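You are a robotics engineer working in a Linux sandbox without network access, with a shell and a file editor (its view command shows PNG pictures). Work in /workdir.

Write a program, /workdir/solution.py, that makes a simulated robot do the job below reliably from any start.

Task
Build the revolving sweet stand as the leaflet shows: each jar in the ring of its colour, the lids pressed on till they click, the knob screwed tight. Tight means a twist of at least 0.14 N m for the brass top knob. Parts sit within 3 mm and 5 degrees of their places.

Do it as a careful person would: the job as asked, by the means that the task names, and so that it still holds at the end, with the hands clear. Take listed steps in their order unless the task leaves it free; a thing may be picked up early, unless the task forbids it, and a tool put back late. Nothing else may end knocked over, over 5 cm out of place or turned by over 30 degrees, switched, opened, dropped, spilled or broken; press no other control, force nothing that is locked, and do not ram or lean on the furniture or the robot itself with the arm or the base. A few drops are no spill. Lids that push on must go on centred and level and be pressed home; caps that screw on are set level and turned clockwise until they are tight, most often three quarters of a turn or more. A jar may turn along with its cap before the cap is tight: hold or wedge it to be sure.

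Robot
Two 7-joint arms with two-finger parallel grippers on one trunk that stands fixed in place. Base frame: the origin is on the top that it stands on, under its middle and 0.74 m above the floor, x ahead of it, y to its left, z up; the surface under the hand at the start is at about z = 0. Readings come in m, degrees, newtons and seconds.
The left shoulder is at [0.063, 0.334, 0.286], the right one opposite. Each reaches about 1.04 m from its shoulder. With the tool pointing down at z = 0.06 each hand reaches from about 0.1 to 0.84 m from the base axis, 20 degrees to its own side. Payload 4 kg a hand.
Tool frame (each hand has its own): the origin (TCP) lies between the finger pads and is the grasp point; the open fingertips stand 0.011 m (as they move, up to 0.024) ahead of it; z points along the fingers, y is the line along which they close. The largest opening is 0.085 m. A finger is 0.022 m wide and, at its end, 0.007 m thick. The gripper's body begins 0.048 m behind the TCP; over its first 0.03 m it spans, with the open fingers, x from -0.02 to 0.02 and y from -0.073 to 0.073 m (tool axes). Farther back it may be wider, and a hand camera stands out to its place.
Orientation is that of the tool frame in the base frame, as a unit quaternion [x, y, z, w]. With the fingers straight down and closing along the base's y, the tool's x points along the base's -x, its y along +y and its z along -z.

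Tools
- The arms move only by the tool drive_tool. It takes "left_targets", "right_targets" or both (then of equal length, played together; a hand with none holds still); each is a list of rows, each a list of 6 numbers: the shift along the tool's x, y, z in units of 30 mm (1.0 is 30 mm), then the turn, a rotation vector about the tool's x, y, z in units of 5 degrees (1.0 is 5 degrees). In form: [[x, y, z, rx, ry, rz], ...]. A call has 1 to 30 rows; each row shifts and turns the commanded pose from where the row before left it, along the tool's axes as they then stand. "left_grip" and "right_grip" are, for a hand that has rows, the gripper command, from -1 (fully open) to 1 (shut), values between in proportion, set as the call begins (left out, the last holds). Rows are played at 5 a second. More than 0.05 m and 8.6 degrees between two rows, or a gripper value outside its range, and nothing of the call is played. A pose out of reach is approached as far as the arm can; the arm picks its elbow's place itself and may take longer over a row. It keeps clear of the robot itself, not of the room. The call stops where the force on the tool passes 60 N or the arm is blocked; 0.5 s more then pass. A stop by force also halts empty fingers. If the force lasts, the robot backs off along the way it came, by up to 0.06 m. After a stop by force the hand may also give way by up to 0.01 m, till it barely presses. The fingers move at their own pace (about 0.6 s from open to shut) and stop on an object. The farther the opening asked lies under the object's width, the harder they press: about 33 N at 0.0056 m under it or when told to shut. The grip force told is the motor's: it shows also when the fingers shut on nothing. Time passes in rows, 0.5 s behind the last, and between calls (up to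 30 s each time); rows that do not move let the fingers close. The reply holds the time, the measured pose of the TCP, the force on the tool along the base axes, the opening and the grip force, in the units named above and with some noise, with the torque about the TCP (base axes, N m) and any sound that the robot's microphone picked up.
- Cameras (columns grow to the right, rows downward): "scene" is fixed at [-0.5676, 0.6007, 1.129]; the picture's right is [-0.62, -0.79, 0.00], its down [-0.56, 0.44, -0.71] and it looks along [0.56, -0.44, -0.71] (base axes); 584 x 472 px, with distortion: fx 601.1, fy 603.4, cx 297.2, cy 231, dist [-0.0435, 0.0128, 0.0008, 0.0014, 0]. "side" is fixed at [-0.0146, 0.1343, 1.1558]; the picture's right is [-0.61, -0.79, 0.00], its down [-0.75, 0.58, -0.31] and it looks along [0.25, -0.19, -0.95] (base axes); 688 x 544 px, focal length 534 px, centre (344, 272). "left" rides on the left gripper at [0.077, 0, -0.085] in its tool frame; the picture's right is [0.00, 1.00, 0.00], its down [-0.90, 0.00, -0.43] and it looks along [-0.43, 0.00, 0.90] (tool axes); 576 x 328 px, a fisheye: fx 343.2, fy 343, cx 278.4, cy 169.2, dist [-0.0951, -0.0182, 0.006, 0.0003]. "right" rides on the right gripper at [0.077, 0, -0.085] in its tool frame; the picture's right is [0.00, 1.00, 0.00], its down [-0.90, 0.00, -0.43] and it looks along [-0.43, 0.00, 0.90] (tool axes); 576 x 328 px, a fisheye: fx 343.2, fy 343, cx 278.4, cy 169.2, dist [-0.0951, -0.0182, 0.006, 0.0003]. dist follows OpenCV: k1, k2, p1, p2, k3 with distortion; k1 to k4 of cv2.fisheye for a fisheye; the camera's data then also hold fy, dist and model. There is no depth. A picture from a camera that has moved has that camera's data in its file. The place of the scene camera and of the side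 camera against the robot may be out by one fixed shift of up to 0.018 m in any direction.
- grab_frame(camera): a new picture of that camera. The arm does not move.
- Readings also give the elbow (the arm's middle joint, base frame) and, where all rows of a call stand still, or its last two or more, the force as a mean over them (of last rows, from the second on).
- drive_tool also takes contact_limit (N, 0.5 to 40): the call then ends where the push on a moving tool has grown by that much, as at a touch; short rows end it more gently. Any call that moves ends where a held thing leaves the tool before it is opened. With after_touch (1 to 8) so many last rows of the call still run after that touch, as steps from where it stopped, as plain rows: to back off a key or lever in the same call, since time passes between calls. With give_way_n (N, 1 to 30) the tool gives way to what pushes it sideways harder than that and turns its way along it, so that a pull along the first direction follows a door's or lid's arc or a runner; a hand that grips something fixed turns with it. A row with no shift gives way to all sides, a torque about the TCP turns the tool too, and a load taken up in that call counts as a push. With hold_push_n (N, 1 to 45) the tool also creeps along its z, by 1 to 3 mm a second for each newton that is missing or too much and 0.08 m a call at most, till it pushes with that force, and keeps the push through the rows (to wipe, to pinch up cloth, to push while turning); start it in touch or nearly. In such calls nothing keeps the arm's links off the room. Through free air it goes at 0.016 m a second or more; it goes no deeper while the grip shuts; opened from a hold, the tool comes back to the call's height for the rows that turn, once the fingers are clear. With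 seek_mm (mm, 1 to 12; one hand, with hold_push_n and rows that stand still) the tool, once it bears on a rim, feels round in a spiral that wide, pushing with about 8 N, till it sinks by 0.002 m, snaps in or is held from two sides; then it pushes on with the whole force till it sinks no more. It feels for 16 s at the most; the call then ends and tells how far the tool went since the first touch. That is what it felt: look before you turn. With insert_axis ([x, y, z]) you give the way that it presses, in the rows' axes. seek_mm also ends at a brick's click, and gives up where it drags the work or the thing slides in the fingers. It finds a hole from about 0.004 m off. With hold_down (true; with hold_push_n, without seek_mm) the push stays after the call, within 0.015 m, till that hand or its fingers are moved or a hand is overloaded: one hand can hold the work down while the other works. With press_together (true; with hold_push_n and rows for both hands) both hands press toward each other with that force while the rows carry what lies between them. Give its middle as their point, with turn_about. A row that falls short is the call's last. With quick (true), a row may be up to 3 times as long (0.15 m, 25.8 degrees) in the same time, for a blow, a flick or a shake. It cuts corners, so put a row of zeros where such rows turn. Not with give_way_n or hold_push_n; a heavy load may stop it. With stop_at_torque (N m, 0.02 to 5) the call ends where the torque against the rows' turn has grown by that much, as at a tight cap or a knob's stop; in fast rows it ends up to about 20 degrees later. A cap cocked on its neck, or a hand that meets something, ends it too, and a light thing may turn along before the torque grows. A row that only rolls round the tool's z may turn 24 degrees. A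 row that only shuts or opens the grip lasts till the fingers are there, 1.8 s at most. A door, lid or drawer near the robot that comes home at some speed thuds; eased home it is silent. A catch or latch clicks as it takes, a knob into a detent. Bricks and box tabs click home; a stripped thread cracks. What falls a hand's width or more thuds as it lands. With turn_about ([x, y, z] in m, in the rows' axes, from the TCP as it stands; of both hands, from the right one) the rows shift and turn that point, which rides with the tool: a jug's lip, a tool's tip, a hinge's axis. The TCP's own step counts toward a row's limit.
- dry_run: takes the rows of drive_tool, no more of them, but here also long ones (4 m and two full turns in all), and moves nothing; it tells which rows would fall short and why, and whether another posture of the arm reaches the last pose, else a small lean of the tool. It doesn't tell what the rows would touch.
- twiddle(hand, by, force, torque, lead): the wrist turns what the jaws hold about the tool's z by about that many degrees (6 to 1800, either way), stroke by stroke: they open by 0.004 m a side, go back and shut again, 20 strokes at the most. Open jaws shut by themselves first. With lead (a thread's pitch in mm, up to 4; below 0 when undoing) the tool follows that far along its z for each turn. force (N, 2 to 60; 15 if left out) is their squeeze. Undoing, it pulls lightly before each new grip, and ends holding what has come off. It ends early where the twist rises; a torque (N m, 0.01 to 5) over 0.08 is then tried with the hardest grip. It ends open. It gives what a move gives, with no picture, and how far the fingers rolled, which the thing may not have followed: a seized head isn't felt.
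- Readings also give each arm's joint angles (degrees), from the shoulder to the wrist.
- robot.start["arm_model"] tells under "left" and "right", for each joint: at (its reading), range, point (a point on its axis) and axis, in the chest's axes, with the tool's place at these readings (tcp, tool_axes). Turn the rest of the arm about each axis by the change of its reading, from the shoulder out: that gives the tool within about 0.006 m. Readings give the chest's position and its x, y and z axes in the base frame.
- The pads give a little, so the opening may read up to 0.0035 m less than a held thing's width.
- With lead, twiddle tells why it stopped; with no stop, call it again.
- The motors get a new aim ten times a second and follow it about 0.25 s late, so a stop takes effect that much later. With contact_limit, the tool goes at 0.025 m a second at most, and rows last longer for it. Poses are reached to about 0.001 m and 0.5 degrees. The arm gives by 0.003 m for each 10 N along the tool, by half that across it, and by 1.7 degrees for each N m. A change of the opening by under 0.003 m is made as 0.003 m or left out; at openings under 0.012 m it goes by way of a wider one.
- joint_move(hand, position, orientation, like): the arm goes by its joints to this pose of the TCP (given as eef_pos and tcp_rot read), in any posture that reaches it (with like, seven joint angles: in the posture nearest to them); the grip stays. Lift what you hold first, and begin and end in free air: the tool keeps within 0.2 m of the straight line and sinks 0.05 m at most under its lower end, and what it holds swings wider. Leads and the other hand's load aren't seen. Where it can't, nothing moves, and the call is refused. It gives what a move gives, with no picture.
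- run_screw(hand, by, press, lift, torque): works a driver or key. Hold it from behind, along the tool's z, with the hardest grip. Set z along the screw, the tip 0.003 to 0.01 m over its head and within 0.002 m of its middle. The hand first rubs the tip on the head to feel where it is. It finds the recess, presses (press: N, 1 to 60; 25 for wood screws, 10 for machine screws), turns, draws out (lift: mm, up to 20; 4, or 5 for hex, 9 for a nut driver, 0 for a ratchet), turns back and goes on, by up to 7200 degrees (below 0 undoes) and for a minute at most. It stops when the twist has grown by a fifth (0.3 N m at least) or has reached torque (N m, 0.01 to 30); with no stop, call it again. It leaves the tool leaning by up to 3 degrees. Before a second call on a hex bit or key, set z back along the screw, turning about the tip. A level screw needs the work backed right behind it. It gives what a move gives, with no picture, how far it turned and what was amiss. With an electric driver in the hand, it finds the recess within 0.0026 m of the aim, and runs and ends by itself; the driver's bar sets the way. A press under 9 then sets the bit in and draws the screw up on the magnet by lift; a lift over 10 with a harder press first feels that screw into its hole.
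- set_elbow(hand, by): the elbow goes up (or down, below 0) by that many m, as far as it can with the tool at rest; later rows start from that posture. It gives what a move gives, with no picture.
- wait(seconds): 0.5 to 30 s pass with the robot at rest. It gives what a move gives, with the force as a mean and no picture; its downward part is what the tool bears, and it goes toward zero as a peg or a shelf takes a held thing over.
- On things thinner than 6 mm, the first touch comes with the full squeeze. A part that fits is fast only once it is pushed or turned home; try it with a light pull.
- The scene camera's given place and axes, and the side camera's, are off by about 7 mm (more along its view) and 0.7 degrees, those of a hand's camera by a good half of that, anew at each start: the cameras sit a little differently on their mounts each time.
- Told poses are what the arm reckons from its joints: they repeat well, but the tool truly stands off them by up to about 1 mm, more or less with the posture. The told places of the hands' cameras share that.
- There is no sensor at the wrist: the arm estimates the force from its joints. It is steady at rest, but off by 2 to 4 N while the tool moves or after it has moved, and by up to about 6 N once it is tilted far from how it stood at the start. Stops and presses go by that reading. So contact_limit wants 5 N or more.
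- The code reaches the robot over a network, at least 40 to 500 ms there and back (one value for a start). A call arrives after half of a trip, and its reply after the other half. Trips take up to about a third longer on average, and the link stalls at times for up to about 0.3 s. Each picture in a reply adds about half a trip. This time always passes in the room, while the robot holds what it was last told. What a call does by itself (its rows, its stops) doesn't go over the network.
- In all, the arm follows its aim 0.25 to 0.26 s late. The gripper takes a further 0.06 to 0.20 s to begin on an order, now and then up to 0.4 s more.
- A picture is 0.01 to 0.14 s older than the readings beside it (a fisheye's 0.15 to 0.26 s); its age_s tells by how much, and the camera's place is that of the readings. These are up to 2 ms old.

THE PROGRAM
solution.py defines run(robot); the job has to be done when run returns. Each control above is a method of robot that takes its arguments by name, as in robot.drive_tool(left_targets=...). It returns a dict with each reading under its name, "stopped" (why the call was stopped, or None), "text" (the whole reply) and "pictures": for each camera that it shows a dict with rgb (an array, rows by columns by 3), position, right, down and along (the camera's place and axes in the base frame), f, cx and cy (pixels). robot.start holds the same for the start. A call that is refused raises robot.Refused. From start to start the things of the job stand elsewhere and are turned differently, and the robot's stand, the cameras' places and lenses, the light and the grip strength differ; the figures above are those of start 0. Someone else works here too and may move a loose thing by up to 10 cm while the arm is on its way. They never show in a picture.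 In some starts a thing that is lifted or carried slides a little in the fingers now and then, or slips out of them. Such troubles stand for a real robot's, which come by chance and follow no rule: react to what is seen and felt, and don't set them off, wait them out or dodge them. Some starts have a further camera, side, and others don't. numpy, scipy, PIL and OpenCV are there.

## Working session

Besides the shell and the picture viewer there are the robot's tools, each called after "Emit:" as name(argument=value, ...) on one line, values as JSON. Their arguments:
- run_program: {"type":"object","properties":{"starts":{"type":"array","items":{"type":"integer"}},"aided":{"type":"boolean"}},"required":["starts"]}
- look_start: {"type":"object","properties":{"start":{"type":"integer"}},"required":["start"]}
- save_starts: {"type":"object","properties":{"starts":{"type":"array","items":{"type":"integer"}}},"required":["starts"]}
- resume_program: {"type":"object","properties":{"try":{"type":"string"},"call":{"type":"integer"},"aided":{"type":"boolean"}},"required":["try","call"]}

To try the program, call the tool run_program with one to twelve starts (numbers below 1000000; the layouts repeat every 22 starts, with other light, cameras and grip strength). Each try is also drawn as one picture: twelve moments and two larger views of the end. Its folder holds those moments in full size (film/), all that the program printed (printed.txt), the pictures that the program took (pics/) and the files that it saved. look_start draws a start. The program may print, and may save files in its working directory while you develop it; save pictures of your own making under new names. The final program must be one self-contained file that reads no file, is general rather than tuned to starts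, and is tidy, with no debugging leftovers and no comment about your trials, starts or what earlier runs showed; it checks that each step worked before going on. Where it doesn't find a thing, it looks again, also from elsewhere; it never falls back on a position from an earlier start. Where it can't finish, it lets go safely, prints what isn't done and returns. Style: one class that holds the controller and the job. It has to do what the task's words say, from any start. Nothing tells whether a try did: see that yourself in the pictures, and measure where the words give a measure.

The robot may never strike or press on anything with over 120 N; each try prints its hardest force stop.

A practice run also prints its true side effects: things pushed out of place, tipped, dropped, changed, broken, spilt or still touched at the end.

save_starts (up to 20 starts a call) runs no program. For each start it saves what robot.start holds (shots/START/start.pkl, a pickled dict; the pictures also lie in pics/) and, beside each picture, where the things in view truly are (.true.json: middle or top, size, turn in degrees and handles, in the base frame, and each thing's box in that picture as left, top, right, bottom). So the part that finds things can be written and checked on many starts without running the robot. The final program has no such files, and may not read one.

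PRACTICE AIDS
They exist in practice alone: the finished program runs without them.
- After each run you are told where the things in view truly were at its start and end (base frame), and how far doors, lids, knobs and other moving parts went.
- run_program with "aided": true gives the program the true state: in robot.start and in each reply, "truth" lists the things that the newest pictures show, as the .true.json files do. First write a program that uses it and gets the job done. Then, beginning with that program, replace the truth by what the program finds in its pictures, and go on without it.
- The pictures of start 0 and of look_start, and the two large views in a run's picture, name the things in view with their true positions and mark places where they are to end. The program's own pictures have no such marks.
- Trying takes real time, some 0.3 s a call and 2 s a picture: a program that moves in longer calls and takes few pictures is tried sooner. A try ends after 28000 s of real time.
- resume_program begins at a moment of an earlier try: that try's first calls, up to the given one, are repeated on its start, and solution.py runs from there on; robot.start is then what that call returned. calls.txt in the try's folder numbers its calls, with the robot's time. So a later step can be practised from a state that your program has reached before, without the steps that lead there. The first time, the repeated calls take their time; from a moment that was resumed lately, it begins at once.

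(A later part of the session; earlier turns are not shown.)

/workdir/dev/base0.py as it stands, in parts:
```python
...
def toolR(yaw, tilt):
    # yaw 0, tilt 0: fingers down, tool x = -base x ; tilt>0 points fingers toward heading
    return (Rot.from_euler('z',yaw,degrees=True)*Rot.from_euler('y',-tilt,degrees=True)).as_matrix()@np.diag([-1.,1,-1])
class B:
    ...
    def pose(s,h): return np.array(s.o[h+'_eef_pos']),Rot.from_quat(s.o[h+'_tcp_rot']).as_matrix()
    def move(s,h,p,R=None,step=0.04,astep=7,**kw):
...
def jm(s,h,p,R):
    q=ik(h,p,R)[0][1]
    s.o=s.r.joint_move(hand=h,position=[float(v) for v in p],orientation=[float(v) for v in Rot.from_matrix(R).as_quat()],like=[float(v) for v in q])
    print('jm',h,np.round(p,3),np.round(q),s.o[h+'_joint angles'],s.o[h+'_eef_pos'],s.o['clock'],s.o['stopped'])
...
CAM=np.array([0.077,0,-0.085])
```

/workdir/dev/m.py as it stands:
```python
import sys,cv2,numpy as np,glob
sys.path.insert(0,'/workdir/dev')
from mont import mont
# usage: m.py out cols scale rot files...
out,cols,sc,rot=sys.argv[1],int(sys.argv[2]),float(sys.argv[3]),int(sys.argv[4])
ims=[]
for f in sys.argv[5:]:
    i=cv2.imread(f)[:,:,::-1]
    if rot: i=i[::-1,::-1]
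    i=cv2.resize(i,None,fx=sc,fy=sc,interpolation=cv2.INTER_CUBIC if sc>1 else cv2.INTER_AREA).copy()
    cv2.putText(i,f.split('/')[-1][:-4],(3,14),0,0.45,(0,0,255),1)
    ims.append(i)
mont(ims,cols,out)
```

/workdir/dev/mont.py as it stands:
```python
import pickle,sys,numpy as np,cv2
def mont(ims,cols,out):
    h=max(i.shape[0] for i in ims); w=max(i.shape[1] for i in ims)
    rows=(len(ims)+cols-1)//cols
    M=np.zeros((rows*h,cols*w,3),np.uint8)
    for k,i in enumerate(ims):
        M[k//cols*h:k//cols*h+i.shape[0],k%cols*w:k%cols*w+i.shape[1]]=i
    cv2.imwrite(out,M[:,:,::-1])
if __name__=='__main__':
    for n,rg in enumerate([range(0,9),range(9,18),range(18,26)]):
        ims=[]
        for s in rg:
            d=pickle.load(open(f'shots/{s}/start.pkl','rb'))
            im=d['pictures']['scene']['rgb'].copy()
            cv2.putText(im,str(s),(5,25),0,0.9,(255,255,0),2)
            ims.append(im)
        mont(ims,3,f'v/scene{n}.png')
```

View /workdir/v/a.png

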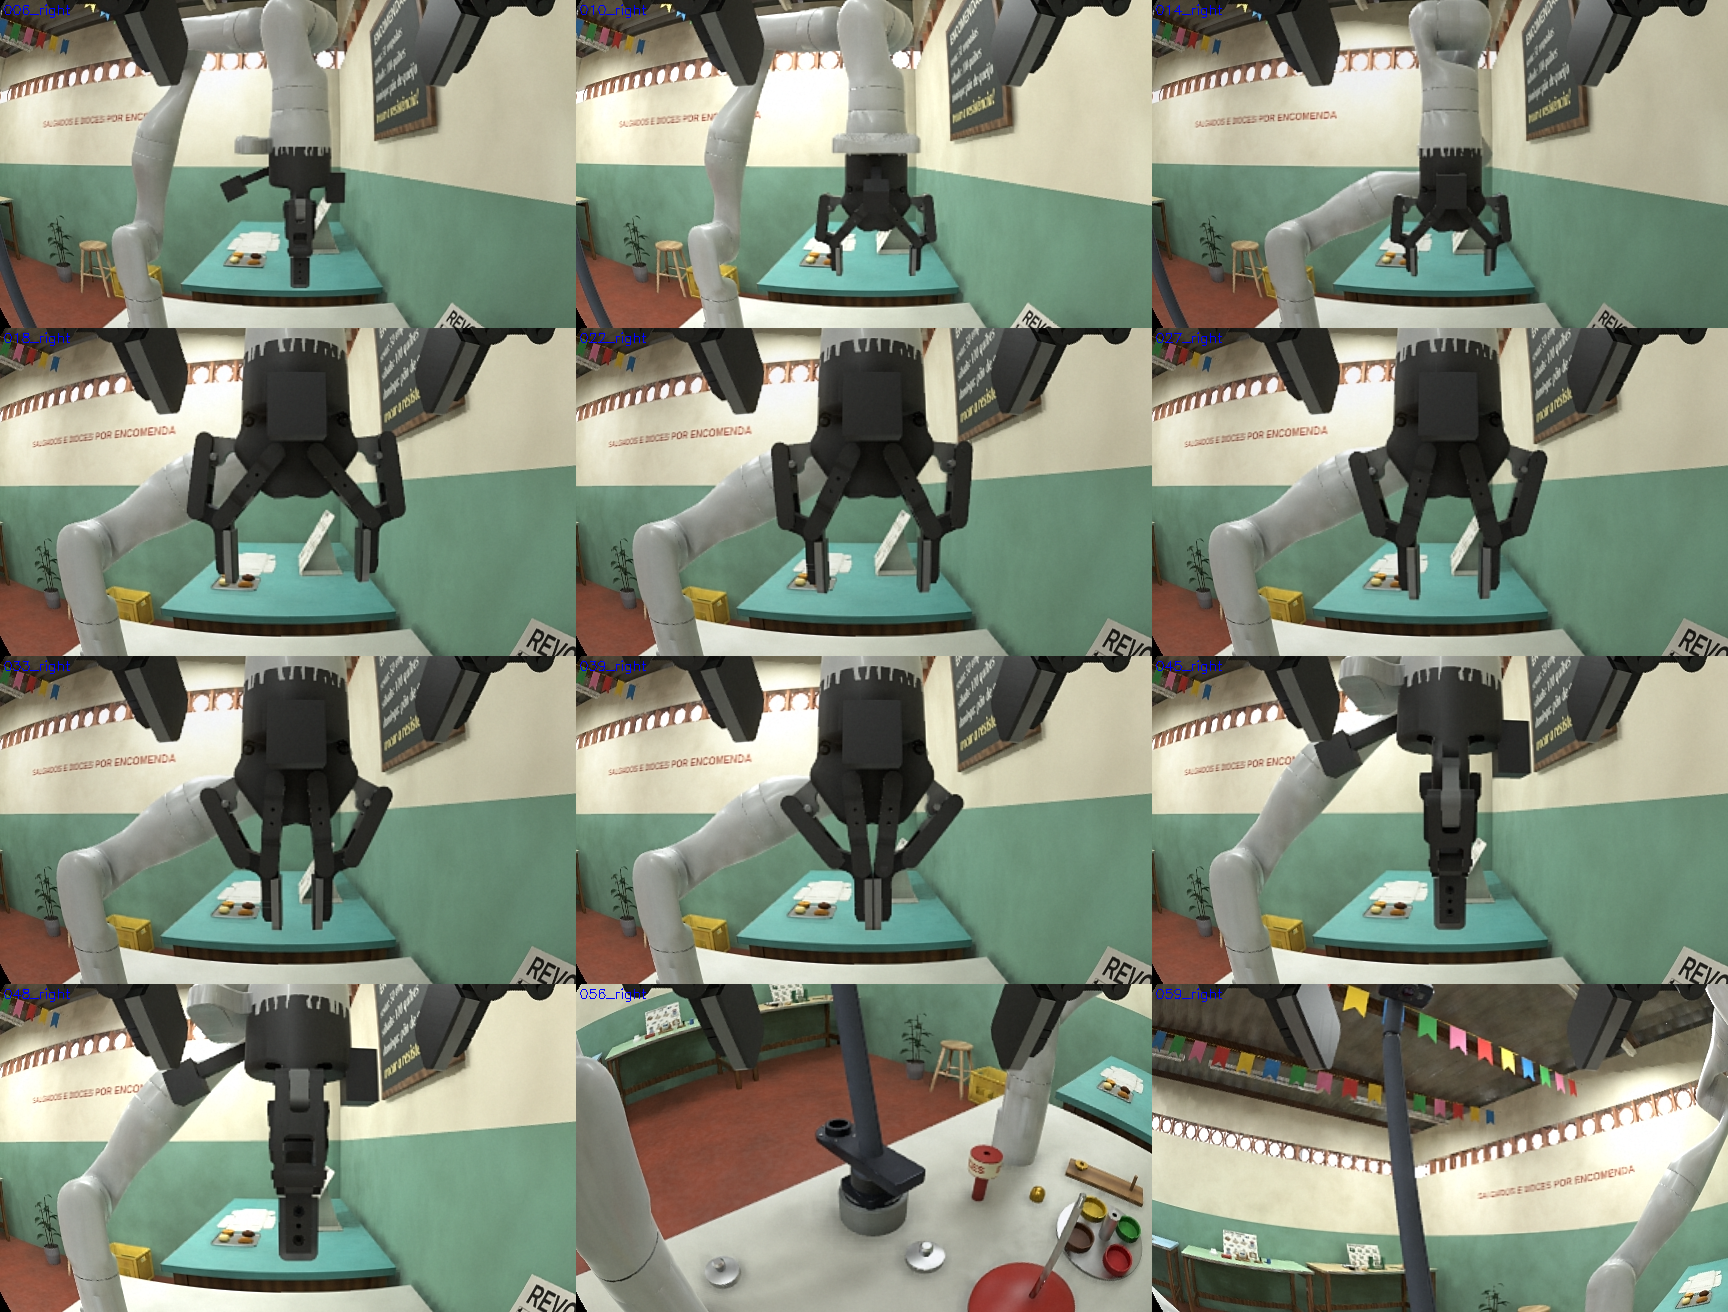

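```bash
cd /workdir; cat > dev/cam0.py <<'E'
import numpy as np,cv2,pickle
from scipy.spatial.transform import Rotation as Rot
class Cam:
    def __init__(s,p):
        s.rgb=p['rgb'];s.pos=np.array(p['position'],float);R=np.array([p['right'],p['down'],p['along']],float)
        u,_,v=np.linalg.svd(R);s.R=u@v
        s.K=np.array([[p['f'],0,p['cx']],[0,p.get('fy',p['f']),p['cy']],[0,0,1.]]);s.d=np.array(p.get('dist',[0]*5),float);s.fish=p.get('model')=='fisheye'
    def proj(s,P):
        P=np.asarray(P,float);c=(P-s.pos)@s.R.T;x=c[...,0]/c[...,2];y=c[...,1]/c[...,2]
        if s.fish:
            r=np.hypot(c[...,0],c[...,1])+1e-12;t=np.arctan2(r,c[...,2]);k=s.d;td=t*(1+k[0]*t**2+k[1]*t**4+k[2]*t**6+k[3]*t**8);x=c[...,0]/r*td;y=c[...,1]/r*td
        else:
            k=s.d;r2=x*x+y*y;g=1+k[0]*r2+k[1]*r2**2+k[4]*r2**3;x,y=x*g+2*k[2]*x*y+k[3]*(r2+2*x*x),y*g+k[2]*(r2+2*y*y)+2*k[3]*x*y
        return np.stack([s.K[0,0]*x+s.K[0,2],s.K[1,1]*y+s.K[1,2]],-1)
    def plane(s,o,a,b,ra,rb,px):
        A,Bb=np.meshgrid(np.arange(ra[0],ra[1],px),np.arange(rb[1],rb[0],-px))
        uv=s.proj(np.array(o)+A[...,None]*np.array(a)+Bb[...,None]*np.array(b)).astype(np.float32)
        return cv2.remap(s.rgb,uv[...,0],uv[...,1],cv2.INTER_CUBIC)
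def grid(im,ra,rb,px,step=0.01,lab=2):
    im=im.copy();ov=im.copy()
    for k in range(int(np.ceil(ra[0]/step)),int(ra[1]/step)+1):
        x=int(round((k*step-ra[0])/px));cv2.line(ov,(x,0),(x,im.shape[0]),(0,200,255),1)
        if k%lab==0:cv2.putText(im,str(round(k*step*1000)),(x-10,12),0,.35,(255,0,255),1);cv2.putText(ov,str(round(k*step*1000)),(x-10,12),0,.35,(255,0,255),1)
    for k in range(int(np.ceil(rb[0]/step)),int(rb[1]/step)+1):
        y=int(round((rb[1]-k*step)/px));cv2.line(ov,(0,y),(im.shape[1],y),(0,200,255),1)
        if k%lab==0:cv2.putText(im,str(round(k*step*1000)),(0,y+4),0,.35,(255,0,255),1);cv2.putText(ov,str(round(k*step*1000)),(0,y+4),0,.35,(255,0,255),1)
    return cv2.addWeighted(im,.65,ov,.35,0)
E
cat > dev/t.py <<'E'
import sys;sys.path.insert(0,'dev')
from cam0 import *;from mont import mont
log=pickle.load(open('runs/004_start13/log.pkl','rb'))
R=[l for l in log if l[0]=='right'];ims=[]
for i in (0,9,3,6):
    c=Cam(R[i][1]);o=R[i][2]['left_eef_pos'];ra=(-.11,.11);rb=(-.04,.36) if i==0 else(-.04,.18)
    im=c.plane(o,[1,0,0],[0,0,1],ra,rb,.0005);im=(255*(im/255)**.6).astype(np.uint8)
    ims.append(grid(im,ra,rb,.0005))
mont(ims,4,'v/a.png')
print(R[0][1]['position'],R[0][2]['right_eef_pos'])
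for h,p,o in log:
    Q=Rot.from_quat(o[h+'_tcp_rot']).as_matrix();print(h,np.round(Q.T@(p['position']-o[h+'_eef_pos'])*1000,1),np.round(Q.T@p['along'],4),np.round(Q.T@p['right'],4))
E
python3 dev/t.py
```

```text
[ 0.4007 -0.2989  0.4692] [0.3995, -0.19, 0.5028]
right [ 77.1  -0.6 -84. ] [-0.4321 -0.0021  0.9018] [1.0e-04 1.0e+00 2.3e-03]
right [ 77.1  -0.6 -84. ] [-0.4321 -0.0022  0.9018] [0.     1.     0.0024]
right [ 77.1  -0.6 -84. ] [-0.4322 -0.0022  0.9018] [0.     1.     0.0024]
right [ 77.   -1.  -84.3] [-0.4317 -0.      0.902 ] [-1.6e-03  1.0e+00 -8.0e-04]
right [ 77.   -1.  -84.2] [-0.4317 -0.      0.902 ] [-1.5e-03  1.0e+00 -7.0e-04]
left [ 76.2   0.8 -85.3] [-0.4288 -0.0013  0.9034] [-9.e-04  1.e+00  1.e-03]
right [ 77.   -1.  -84.2] [-0.4317 -0.      0.902 ] [-1.5e-03  1.0e+00 -7.0e-04]
left [ 76.2   0.8 -85.3] [-0.4288 -0.0013  0.9034] [-0.001  1.     0.001]
right [ 77.   -1.  -84.2] [-0.4317 -0.      0.902 ] [-1.5e-03  1.0e+00 -7.0e-04]
left [ 76.2   0.8 -85.3] [-0.4288 -0.0013  0.9034] [-9.e-04  1.e+00  1.e-03]
right [ 77.   -1.  -84.2] [-0.4317 -0.      0.902 ] [-1.5e-03  1.0e+00 -7.0e-04]
left [ 76.2   0.8 -85.3] [-0.4288 -0.0013  0.9034] [-9.e-04  1.e+00  1.e-03]
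right [ 77.   -1.  -84.3] [-0.4317 -0.      0.902 ] [-1.5e-03  1.0e+00 -7.0e-04]
right [ 77.   -1.  -84.2] [-0.4317 -0.      0.902 ] [-1.5e-03  1.0e+00 -7.0e-04]
left [ 76.5  -0.7 -85.1] [-0.4301  0.002   0.9027] [-4.0e-04  1.0e+00 -2.4e-03]
right [ 77.4  -0.7 -84.2] [-4.309e-01 -8.000e-04  9.023e-01] [-7.e-04  1.e+00  5.e-04]
right [ 77.4  -0.6 -84.6] [-4.320e-01 -8.000e-04  9.019e-01] [4.0e-04 1.0e+00 1.1e-03]
```

View /workdir/v/a.png

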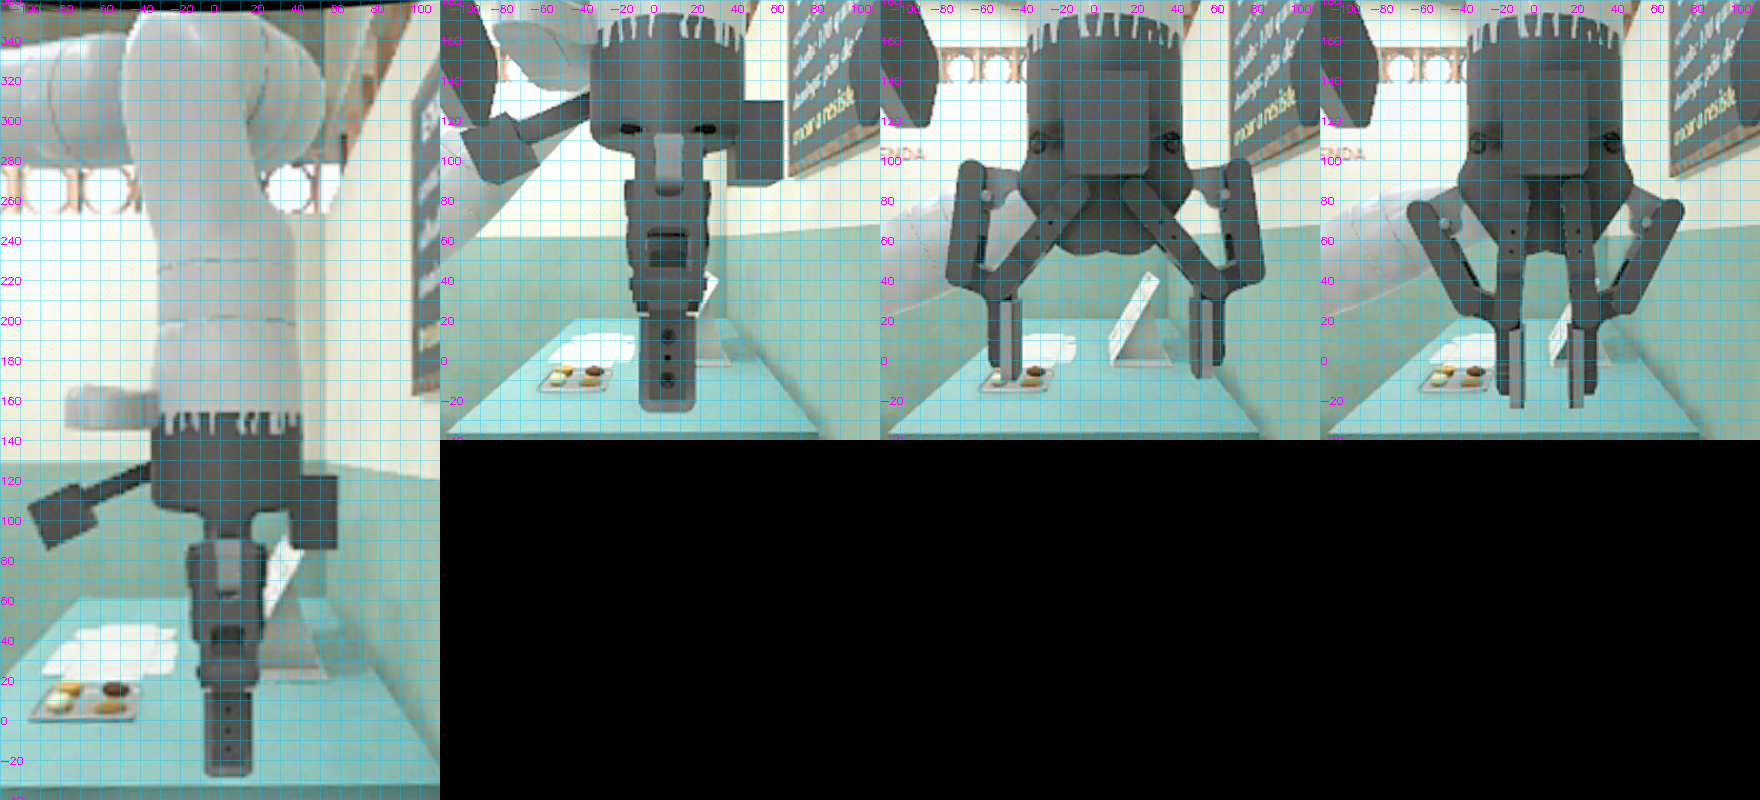

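```bash
cd /workdir
cat dev/base0.py - > solution.py <<'E'
import pickle
def run(robot):
    b=B(robot); log=[]
    T={}
    for t in robot.start['truth']: T.setdefault(t['name'],np.array(t['centre']))
    def snap(h,name):
        o=robot.wait(seconds=0.5); b.o=o
        p=robot.grab_frame(camera=h)['pictures'][h]; log.append((h,p,{k:v for k,v in o.items() if k!='text'},name))
    def view(h,name,c,yaw,tilt,d):
        R=toolR(yaw,tilt); al=R@np.array([-.43,0,.903])
        p=np.array(c)-d*al-R@CAM
        q=b.pose(h)[0]
        b.move(h,[q[0],q[1],max(q[2],0.27)]); b.move(h,[p[0],p[1],max(p[2],0.27)],R); b.move(h,p,R); snap(h,name)
    b.move('left',[0.35,0.45,0.35])
    for name,c,yaw in (('jar',[.318,-.421,.05],-10),('lid',[.405,-.13,.014],20),('foot',[.27,.015,.10],40),('table',[.32,.224,.03],70),('knob',[.165,.229,.011],60),('sign',[.085,.153,.05],130),('washer',[.203,.381,.02],75)):
        if name=='jar': view('right',name,c,yaw,-25,.17); view('right',name,c,-100,30,.15)
        elif name=='lid': view('right',name,c,yaw,-25,.15); view('right',name,c,yaw,20,.15)
        elif name=='foot': view('right',name,[.27,.015,.18],yaw,-15,.15); view('right',name,c,yaw,25,.25);view('right',name,[.27,.015,.18],yaw,25,.15);view('right',name,[.27,.015,.03],110,25,.2)
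        elif name=='table': view('right',name,c,yaw,-10,.2); view('right',name,c,yaw,22,.18)
        elif name=='washer': view('right',name,c,yaw,25,.16)
        else: view('right',name,c,yaw,20,.15)
    b.move('right',[.2,.1,.3]); b.move('right',[.4,-.3,.35],toolR(0,0))
    view('left','washer',[.203,.381,.02],-20,-30,.15)
    view('left','board',[.29,.395,.02],-20,-25,.25)
    pickle.dump(log,open('log.pkl','wb'))
E
python3 dev/m.py v/a.png 3 1 0 $(ls runs/004_start13/pics/*left.png)
```

```text
(no output)
```

Emit:
run_program(starts=[13], aided=true)

```text
start 13: the program ran to its end; ended at 111 s after 78 calls; force stops 0; side effects: none; picture: runs/005_start13/film.png
truly, at the start (base frame, m): sweet stand foot middle [0.27, 0.015, 0.091], turned -95.0 degrees; brass thrust washer middle [0.203, 0.381, 0.02], turned -80.0 degrees; sweet stand turntable middle [0.32, 0.224, 0.025], turned -89.0 degrees; red sweet jar middle [0.29, -0.125, 0.041], turned 127.0 degrees; green sweet jar middle [0.399, -0.249, 0.041], turned -27.0 degrees; yellow sweet jar middle [0.288, -0.271, 0.041], turned 131.0 degrees; brown sweet jar middle [0.318, -0.421, 0.041], turned 90.0 degrees; sweet stand sign middle [0.085, 0.153, 0.043], turned 54.0 degrees; sweet jar lid middle [0.405, -0.13, 0.014], turned -151.0 degrees; sweet jar lid middle [0.116, -0.01, 0.014], turned -171.0 degrees; sweet jar lid middle [-0.021, -0.241, 0.014], turned -40.0 degrees; sweet jar lid middle [0.175, -0.159, 0.014], turned -96.0 degrees; brass top knob middle [0.165, 0.229, 0.011], turned -5.0 degrees; sweet stand leaflet middle [0.572, -0.111, 0.133], turned -86.0 degrees; peg board middle [0.277, 0.395, 0.023], turned -80.0 degrees
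truly, at the end (base frame, m): sweet stand foot middle [0.27, 0.015, 0.091], turned -95.0 degrees; brass thrust washer middle [0.203, 0.381, 0.02], turned -80.0 degrees; sweet stand turntable middle [0.32, 0.224, 0.025], turned -89.0 degrees; red sweet jar middle [0.29, -0.125, 0.041], turned 127.0 degrees; green sweet jar middle [0.399, -0.249, 0.041], turned -27.0 degrees; yellow sweet jar middle [0.288, -0.271, 0.041], turned 131.0 degrees; brown sweet jar middle [0.318, -0.421, 0.041], turned 90.0 degrees; sweet stand sign middle [0.085, 0.153, 0.043], turned 54.0 degrees; sweet jar lid middle [0.405, -0.13, 0.014], turned -151.0 degrees; sweet jar lid middle [0.116, -0.01, 0.014], turned -171.0 degrees; sweet jar lid middle [-0.021, -0.241, 0.014], turned -40.0 degrees; sweet jar lid middle [0.175, -0.159, 0.014], turned -96.0 degrees; brass top knob middle [0.165, 0.229, 0.011], turned -5.0 degrees; peg board middle [0.277, 0.395, 0.023], turned -80.0 degrees; sweet stand leaflet middle [0.572, -0.111, 0.133], turned -86.0 degrees
1, 55.4, 126.9] [1.0, -0.9, -0.7] t 71.6 []
right move [0.3095 0.1963 0.27  ] err mm [0.5 0.3 0.3] deg 0.16 None [23.4, 50.1, -83.7, 84.6, 62.9, 71.0, 142.3] [0.3, -0.5, -0.9] t 74.7 []
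right move [0.1622 0.2242 0.27  ] err mm [ 0.2 -0.4 -0.2] deg 0.16 None [44.2, 45.0, -76.9, 85.2, 62.0, 75.0, 115.3] [1.5, 0.6, -1.3] t 76.2 []
right move [0.1622 0.2242 0.0627] err mm [0.5 0.5 1.2] deg 0.12 None [49.2, 58.9, -61.0, 100.3, 83.0, 56.2, 94.8] [-0.9, -0.9, 0.5] t 78.8 []
right move [0.1627 0.2248 0.27  ] err mm [ 0.7 -0.8  0.2] deg 0.16 None [44.4, 44.4, -75.8, 84.9, 60.9, 74.5, 116.1] [1.4, -1.8, -1.1] t 82.1 []
right move [0.0885 0.1488 0.27  ] err mm [0.3 0.1 0.2] deg 0.23 None [31.9, 61.0, -105.9, 95.7, 60.5, 80.8, 175.2] [2.4, 0.2, 0.3] t 84.7 []
right move [0.0885 0.1488 0.1017] err mm [ 0.3 -0.7 -0.9] deg 0.42 None [32.4, 74.0, -91.4, 109.7, 78.4, 66.3, 167.5] [1.3, -0.8, -1.5] t 86.3 []
right move [0.0892 0.148  0.27  ] err mm [-0.8 -0.6 -0.6] deg 0.0 None [32.0, 61.0, -105.8, 95.6, 60.3, 81.0, 175.5] [0.9, -0.9, -1.2] t 90.0 []
right move [0.1984 0.3639 0.27  ] err mm [-41.  -81.7  -0.1] deg 20.99 None [41.9, 58.1, -90.1, 77.6, 69.3, 76.2, 153.9] [1.2, 0.8, -1.3] t 91.8 []
right move [0.1984 0.3639 0.0774] err mm [-40.3 -81.  190.1] deg 20.48 None [41.9, 58.2, -89.8, 77.9, 69.6, 75.8, 153.4] [1.9, -0.6, -0.7] t 92.5 []
right move [0.2 0.1 0.3] err mm [ 0.  -0.3 -1.4] deg 0.35 None [11.4, 52.6, -109.0, 104.2, 61.1, 75.8, 150.4] [2.0, 1.3, -1.0] t 95.6 []
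right move [ 0.4  -0.3   0.35] err mm [0.8 1.9 2.1] deg 0.54 None [-48.4, 44.7, -110.2, 92.1, 42.5, 103.0, 122.5] [2.8, -0.6, -1.2] t 99.8 []
left move [0.3507 0.4502 0.3504] err mm [0. 0. 0.] deg 0.0 None [-92.1, 25.3, -98.8, 96.5, 25.0, 87.9, 171.4] [0.3, -2.4, 0.6] t 100.6 []
left move [0.2369 0.3687 0.27  ] err mm [-1.1  0.3 -0.5] deg 0.18 None [-57.2, 34.0, -88.7, 112.8, 24.1, 98.2, 156.3] [-0.9, -1.4, 0.2] t 102.5 []
left move [0.2369 0.3687 0.0574] err mm [ 0.5 -1.1  0.4] deg 0.13 None [-38.0, 55.8, -61.8, 128.5, 48.6, 69.1, 137.9] [-2.0, -0.4, 0.1] t 104.5 []
left move [0.2376 0.3678 0.27  ] err mm [ 0.   0.9 -0.8] deg 0.38 None [-57.6, 33.1, -88.1, 112.7, 24.0, 97.5, 157.5] [0.1, -0.8, -0.4] t 107.6 []
left move [0.3199 0.3841 0.27  ] err mm [ 1.2  0.7 -0.8] deg 0.73 None [-51.4, 39.4, -82.6, 100.8, 31.3, 101.0, 160.3] [-1.6, -1.9, -1.1] t 108.8 []
left move [0.3199 0.3841 0.1605] err mm [ 0.4 -0.5  0.3] deg 0.1 None [-46.8, 47.9, -74.5, 111.8, 40.1, 86.4, 152.9] [-2.1, -0.1, -1.1] t 110.0 []
```

View /workdir/v/a.png

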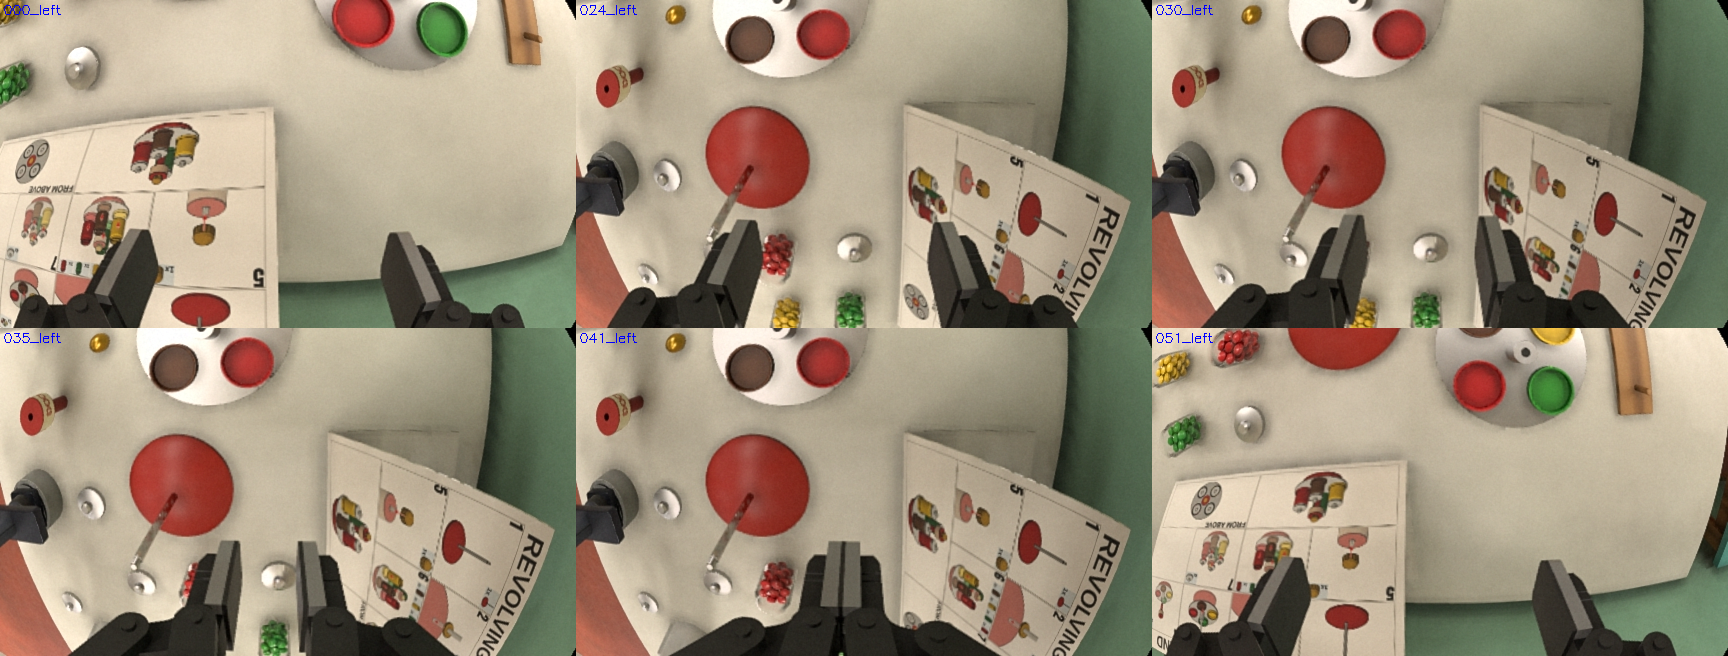

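```bash
cd /workdir; P=runs/005_start13/pics; python3 dev/m.py v/a.png 3 1.05 1 $(ls $P/*right.png | tail -n +2) $(ls $P/*left.png | tail -n +2); cut -c1-140 runs/005_start13/printed.txt | head -22
```

```text
left move [0.35 0.45 0.35] err mm [0.7 0.  0.3] deg 0.16 None [-92.3, 25.3, -98.9, 96.6, 24.8, 87.7, 171.4] [1.1, -2.5, -0.3] t 3.8 []
right move [ 0.474  -0.2663  0.3321] err mm [-0.1 -0.3  0.1] deg 0.11 None [-36.0, 32.2, -76.1, 82.9, 31.2, 88.7, 141.5] [-1.5, -0.7, -0.8] 
right move [ 0.35   -0.4266  0.27  ] err mm [-0.1  0.2 -0.1] deg 0.29 None [-57.9, 39.4, -72.5, 92.0, 26.2, 99.4, 150.5] [0.4, 1.9, -0.6] t 
right move [ 0.35   -0.4266  0.1104] err mm [ 0.3 -0.3  0.6] deg 0.26 None [-53.4, 52.4, -62.6, 105.0, 37.9, 78.8, 143.9] [0.7, 2.0, 0.4] t 
right move [ 0.3503 -0.4268  0.27  ] err mm [-0.2 -0.1 -0.3] deg 0.11 None [-58.3, 39.6, -72.9, 92.0, 26.2, 99.3, 150.6] [0.5, 0.7, -1.6] t 
right move [ 0.3205 -0.4068  0.27  ] err mm [-0.   0.  -0.1] deg 0.25 None [-38.8, 10.3, -60.4, 116.7, 34.8, 78.6, 44.3] [-1.1, -0.2, -1.5] 
right move [ 0.3205 -0.4068  0.0999] err mm [-0.8  1.  -0. ] deg 0.33 None [-20.2, 36.1, -47.6, 131.9, 58.5, 62.7, 7.2] [0.0, -1.0, -0.7] t 
right move [ 0.3196 -0.406   0.27  ] err mm [ 0.4  1.2 -0.5] deg 0.19 None [-39.7, 10.4, -61.2, 116.5, 34.3, 78.5, 44.6] [-1.3, -0.1, -1.3] 
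right move [ 0.4357 -0.1188  0.27  ] err mm [ 0.3 -0.4 -2.2] deg 0.28 None [-0.8, 55.2, -73.4, 64.3, 35.3, 111.5, 137.7] [0.7, -0.3, 0.5] t 
right move [ 0.4357 -0.1188  0.0544] err mm [ 0.3 -0.8  0.2] deg 0.37 None [-2.1, 70.7, -65.5, 79.3, 46.5, 88.6, 134.6] [0.1, -0.2, 0.6] t 2
right move [ 0.436  -0.1199  0.27  ] err mm [-0.2  0.5 -1.2] deg 0.0 None [-0.7, 54.6, -72.6, 64.3, 34.7, 111.2, 138.0] [-0.2, -0.2, -1.1] t
right move [ 0.3998 -0.1319  0.27  ] err mm [ 0.4  0.5 -0.3] deg 0.67 None [-34.7, 28.4, -95.5, 114.5, 48.6, 60.2, 119.7] [0.6, 0.2, -2.5] t
right move [ 0.3998 -0.1319  0.0657] err mm [-0.   1.2 -0.1] deg 0.41 None [-6.5, 43.8, -57.8, 133.6, 96.4, 41.1, 75.0] [-1.1, 0.2, 0.2] t 3
right move [ 0.3999 -0.1309  0.27  ] err mm [-1.2 -0.2  0.1] deg 0.16 None [-35.8, 28.5, -96.1, 114.7, 48.0, 59.5, 121.2] [-0.3, 0.4, -3.7] 
right move [0.2893 0.0312 0.27  ] err mm [1.6 0.3 1. ] deg 0.21 None [20.5, 47.9, -74.2, 75.1, 34.1, 98.5, 130.1] [-0.5, 0.1, -1.0] t 40.6 [
right move [0.2893 0.0312 0.2255] err mm [-0.1 -0.2  0. ] deg 0.25 None [20.1, 50.5, -72.5, 80.5, 36.0, 92.4, 128.7] [0.1, 1.1, 0.0] t 41.6 
right move [0.2892 0.031  0.27  ] err mm [ 0.   0.  -0.7] deg 0.25 None [20.3, 48.0, -74.7, 75.8, 34.3, 98.1, 129.6] [1.1, 1.3, -0.3] t 44.7
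right move [ 0.2033 -0.041   0.27  ] err mm [-0.1  0.1 -0.3] deg 0.13 None [-23.4, 20.0, -117.9, 126.3, 46.7, 56.6, 101.7] [0.7, 0.2, -1.3] 
right move [ 0.2033 -0.041   0.2147] err mm [-0.2  0.1  0.3] deg 0.13 None [-14.7, 11.4, -99.9, 133.6, 47.9, 39.5, 100.7] [-1.7, 0.5, 0.4] t
right move [ 0.2033 -0.041   0.27  ] err mm [ 0.1 -0.3 -0.3] deg 0.48 None [-23.7, 20.1, -118.4, 126.6, 47.0, 56.6, 101.6] [2.5, 0.3, -2.2] 
right move [0.2623 0.0086 0.27  ] err mm [-0.4  0.1  0.6] deg 0.06 None [-6.8, 20.3, -92.6, 117.8, 48.2, 53.2, 110.7] [0.2, -1.7, -1.9] t 51
right move [0.2623 0.0086 0.231 ] err mm [-0.6  0.4 -0. ] deg 0.14 None [1.7, 20.6, -82.3, 123.0, 54.2, 46.5, 103.7] [-0.6, 0.6, 0.2] t 51.9
```

View /workdir/v/a.png

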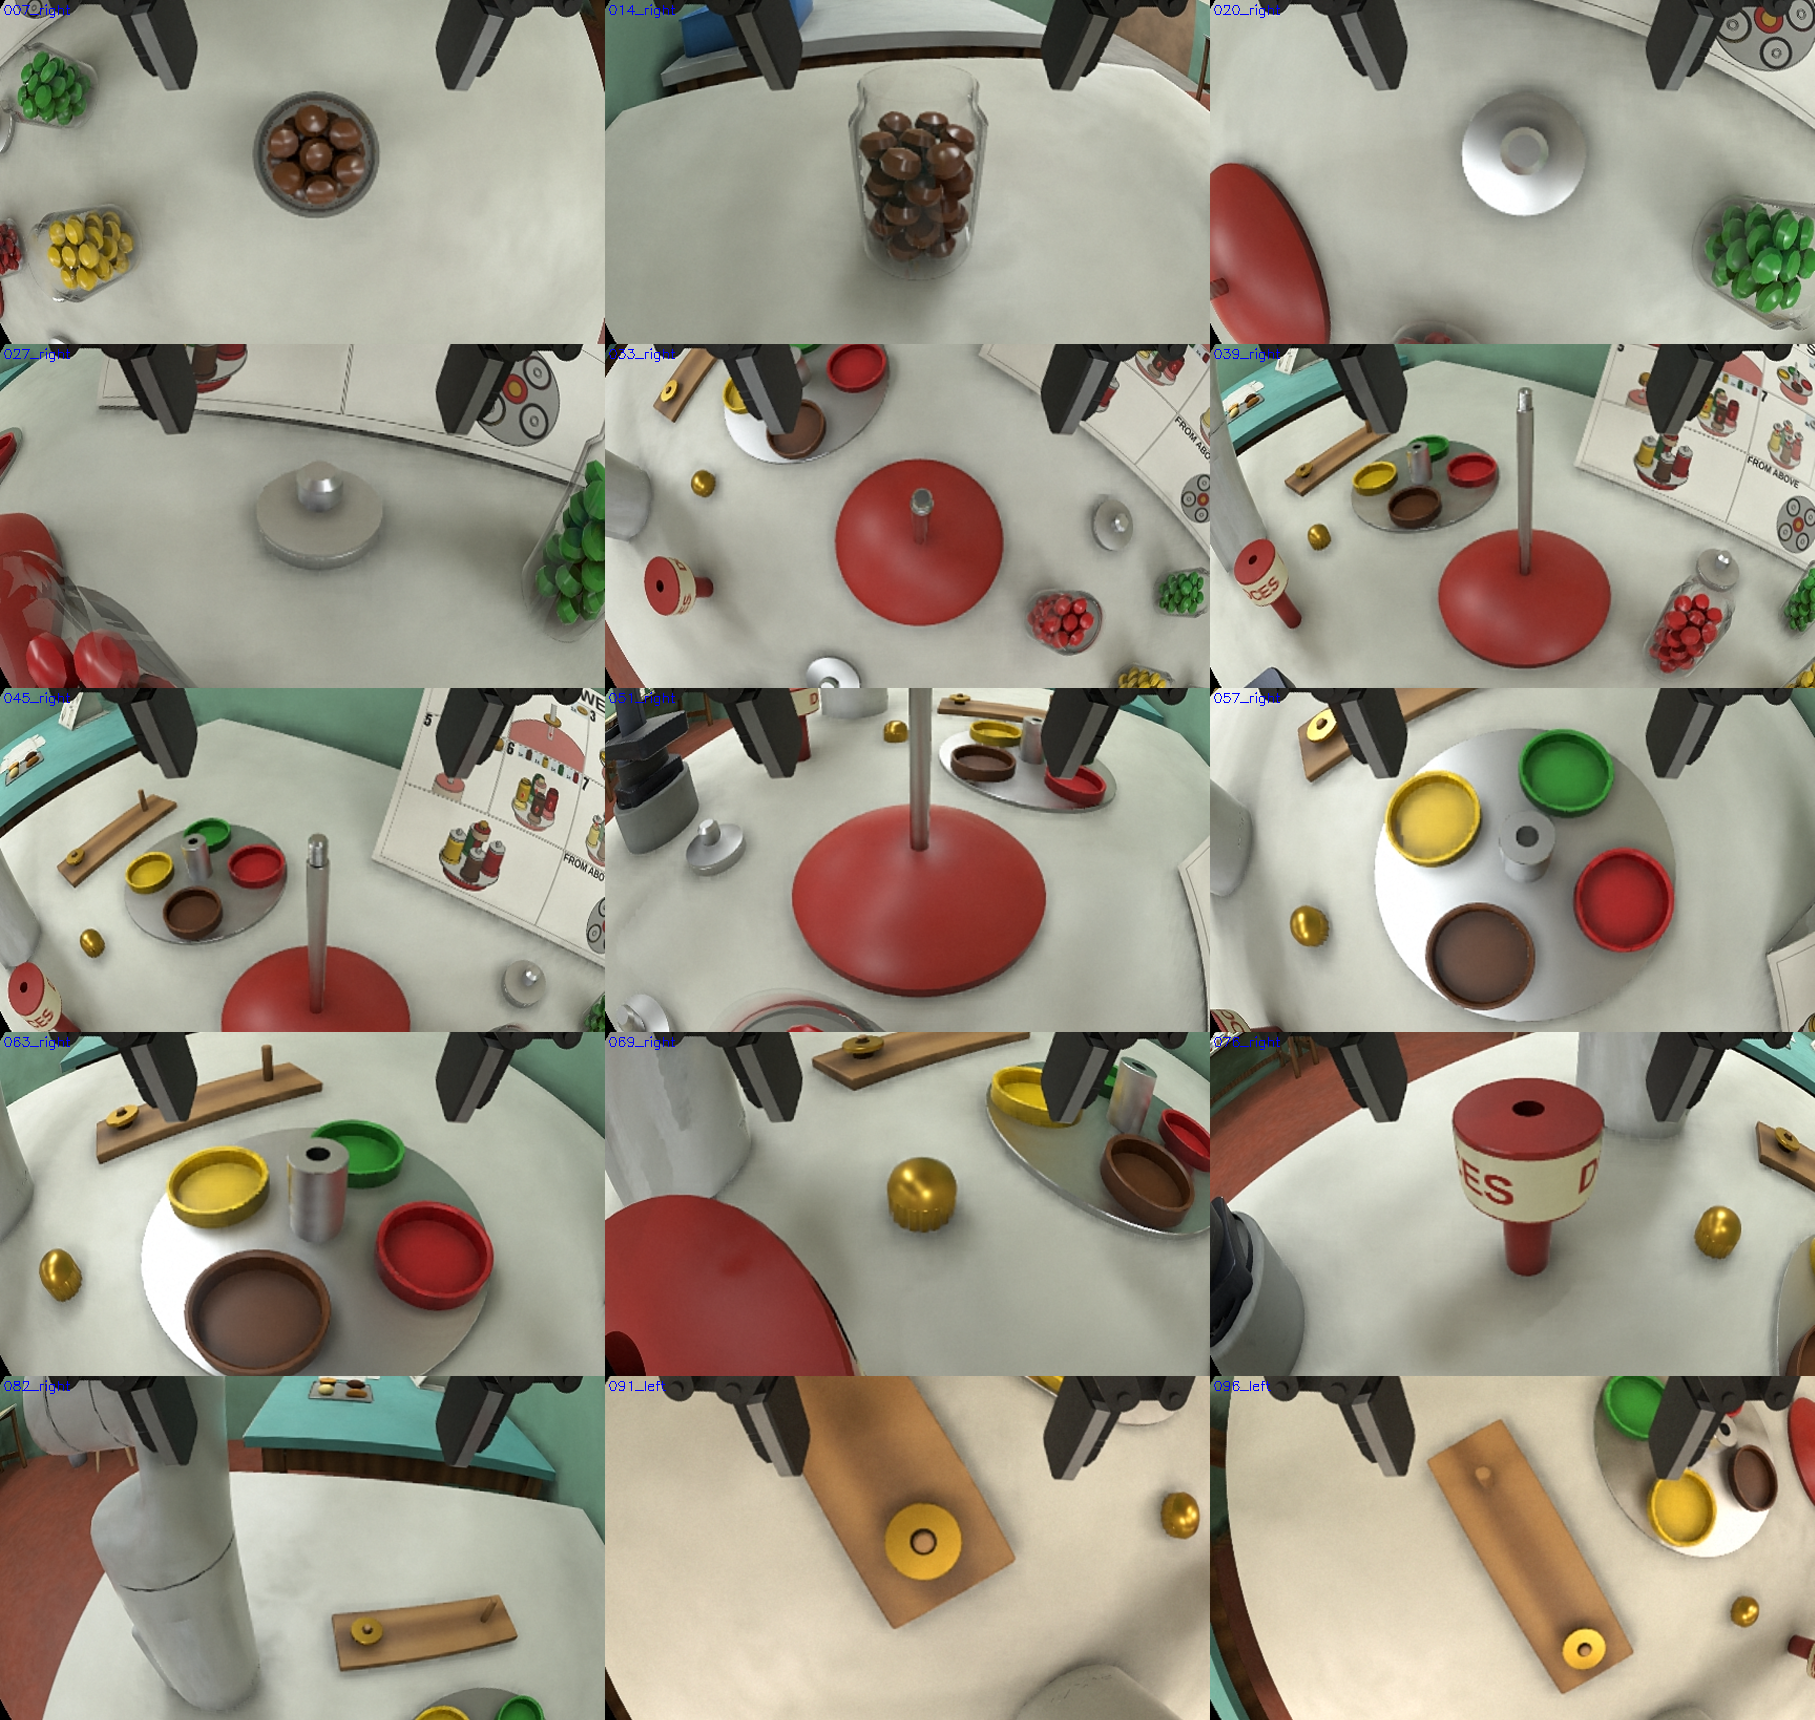

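```bash
cd /workdir; cat dev/base0.py - > solution.py <<'E'
import pickle
def run(robot):
    b=B(robot); log=[]
    rng=np.random.default_rng(1)
    b.move('left',[0.35,0.45,0.35])
    h='right'
    b.move(h,[0.4,-0.35,0.35])
    b.jm(h,[0.42,-0.35,0.33],toolR(180,0))
    def go(p,R):
        p0,R0=b.pose(h); q0=b.o[h+'_joint angles']; t0=b.o['clock']
        b.move(h,p,R); log.append((q0,b.o[h+'_joint angles'],p0,R0,np.array(p),R,b.o[h+'_elbow'],b.o['stopped'],b.o['clock']-t0))
    go([0.42,-0.35,0.33],toolR(180,0))
    for i in range(45):
        az=rng.uniform(-40,60); r=rng.uniform(.3,.6); z=rng.uniform(.28,.36)
        p=[.06+r*np.cos(np.radians(az)),-.33+r*np.sin(np.radians(az)),z]
        if p[0]>.44: p[2]+=.04
        p[0]=min(p[0],.55)
        go(p,toolR(180+az+rng.uniform(-70,70),rng.uniform(-50,25)))
    b.move(h,[0.4,-0.35,0.35],toolR(180,0))
    for by in (-.1,.05,.2):
        b.o=robot.set_elbow(hand=h,by=by); print(by,b.o[h+'_joint angles'],b.o[h+'_elbow'],b.o['text'][:80])
        b.move(h,[0.4,-0.35,0.30]);b.move(h,[0.4,-0.35,0.35])
    pickle.dump(log,open('log.pkl','wb'))
E
```

```text
(no output)
```

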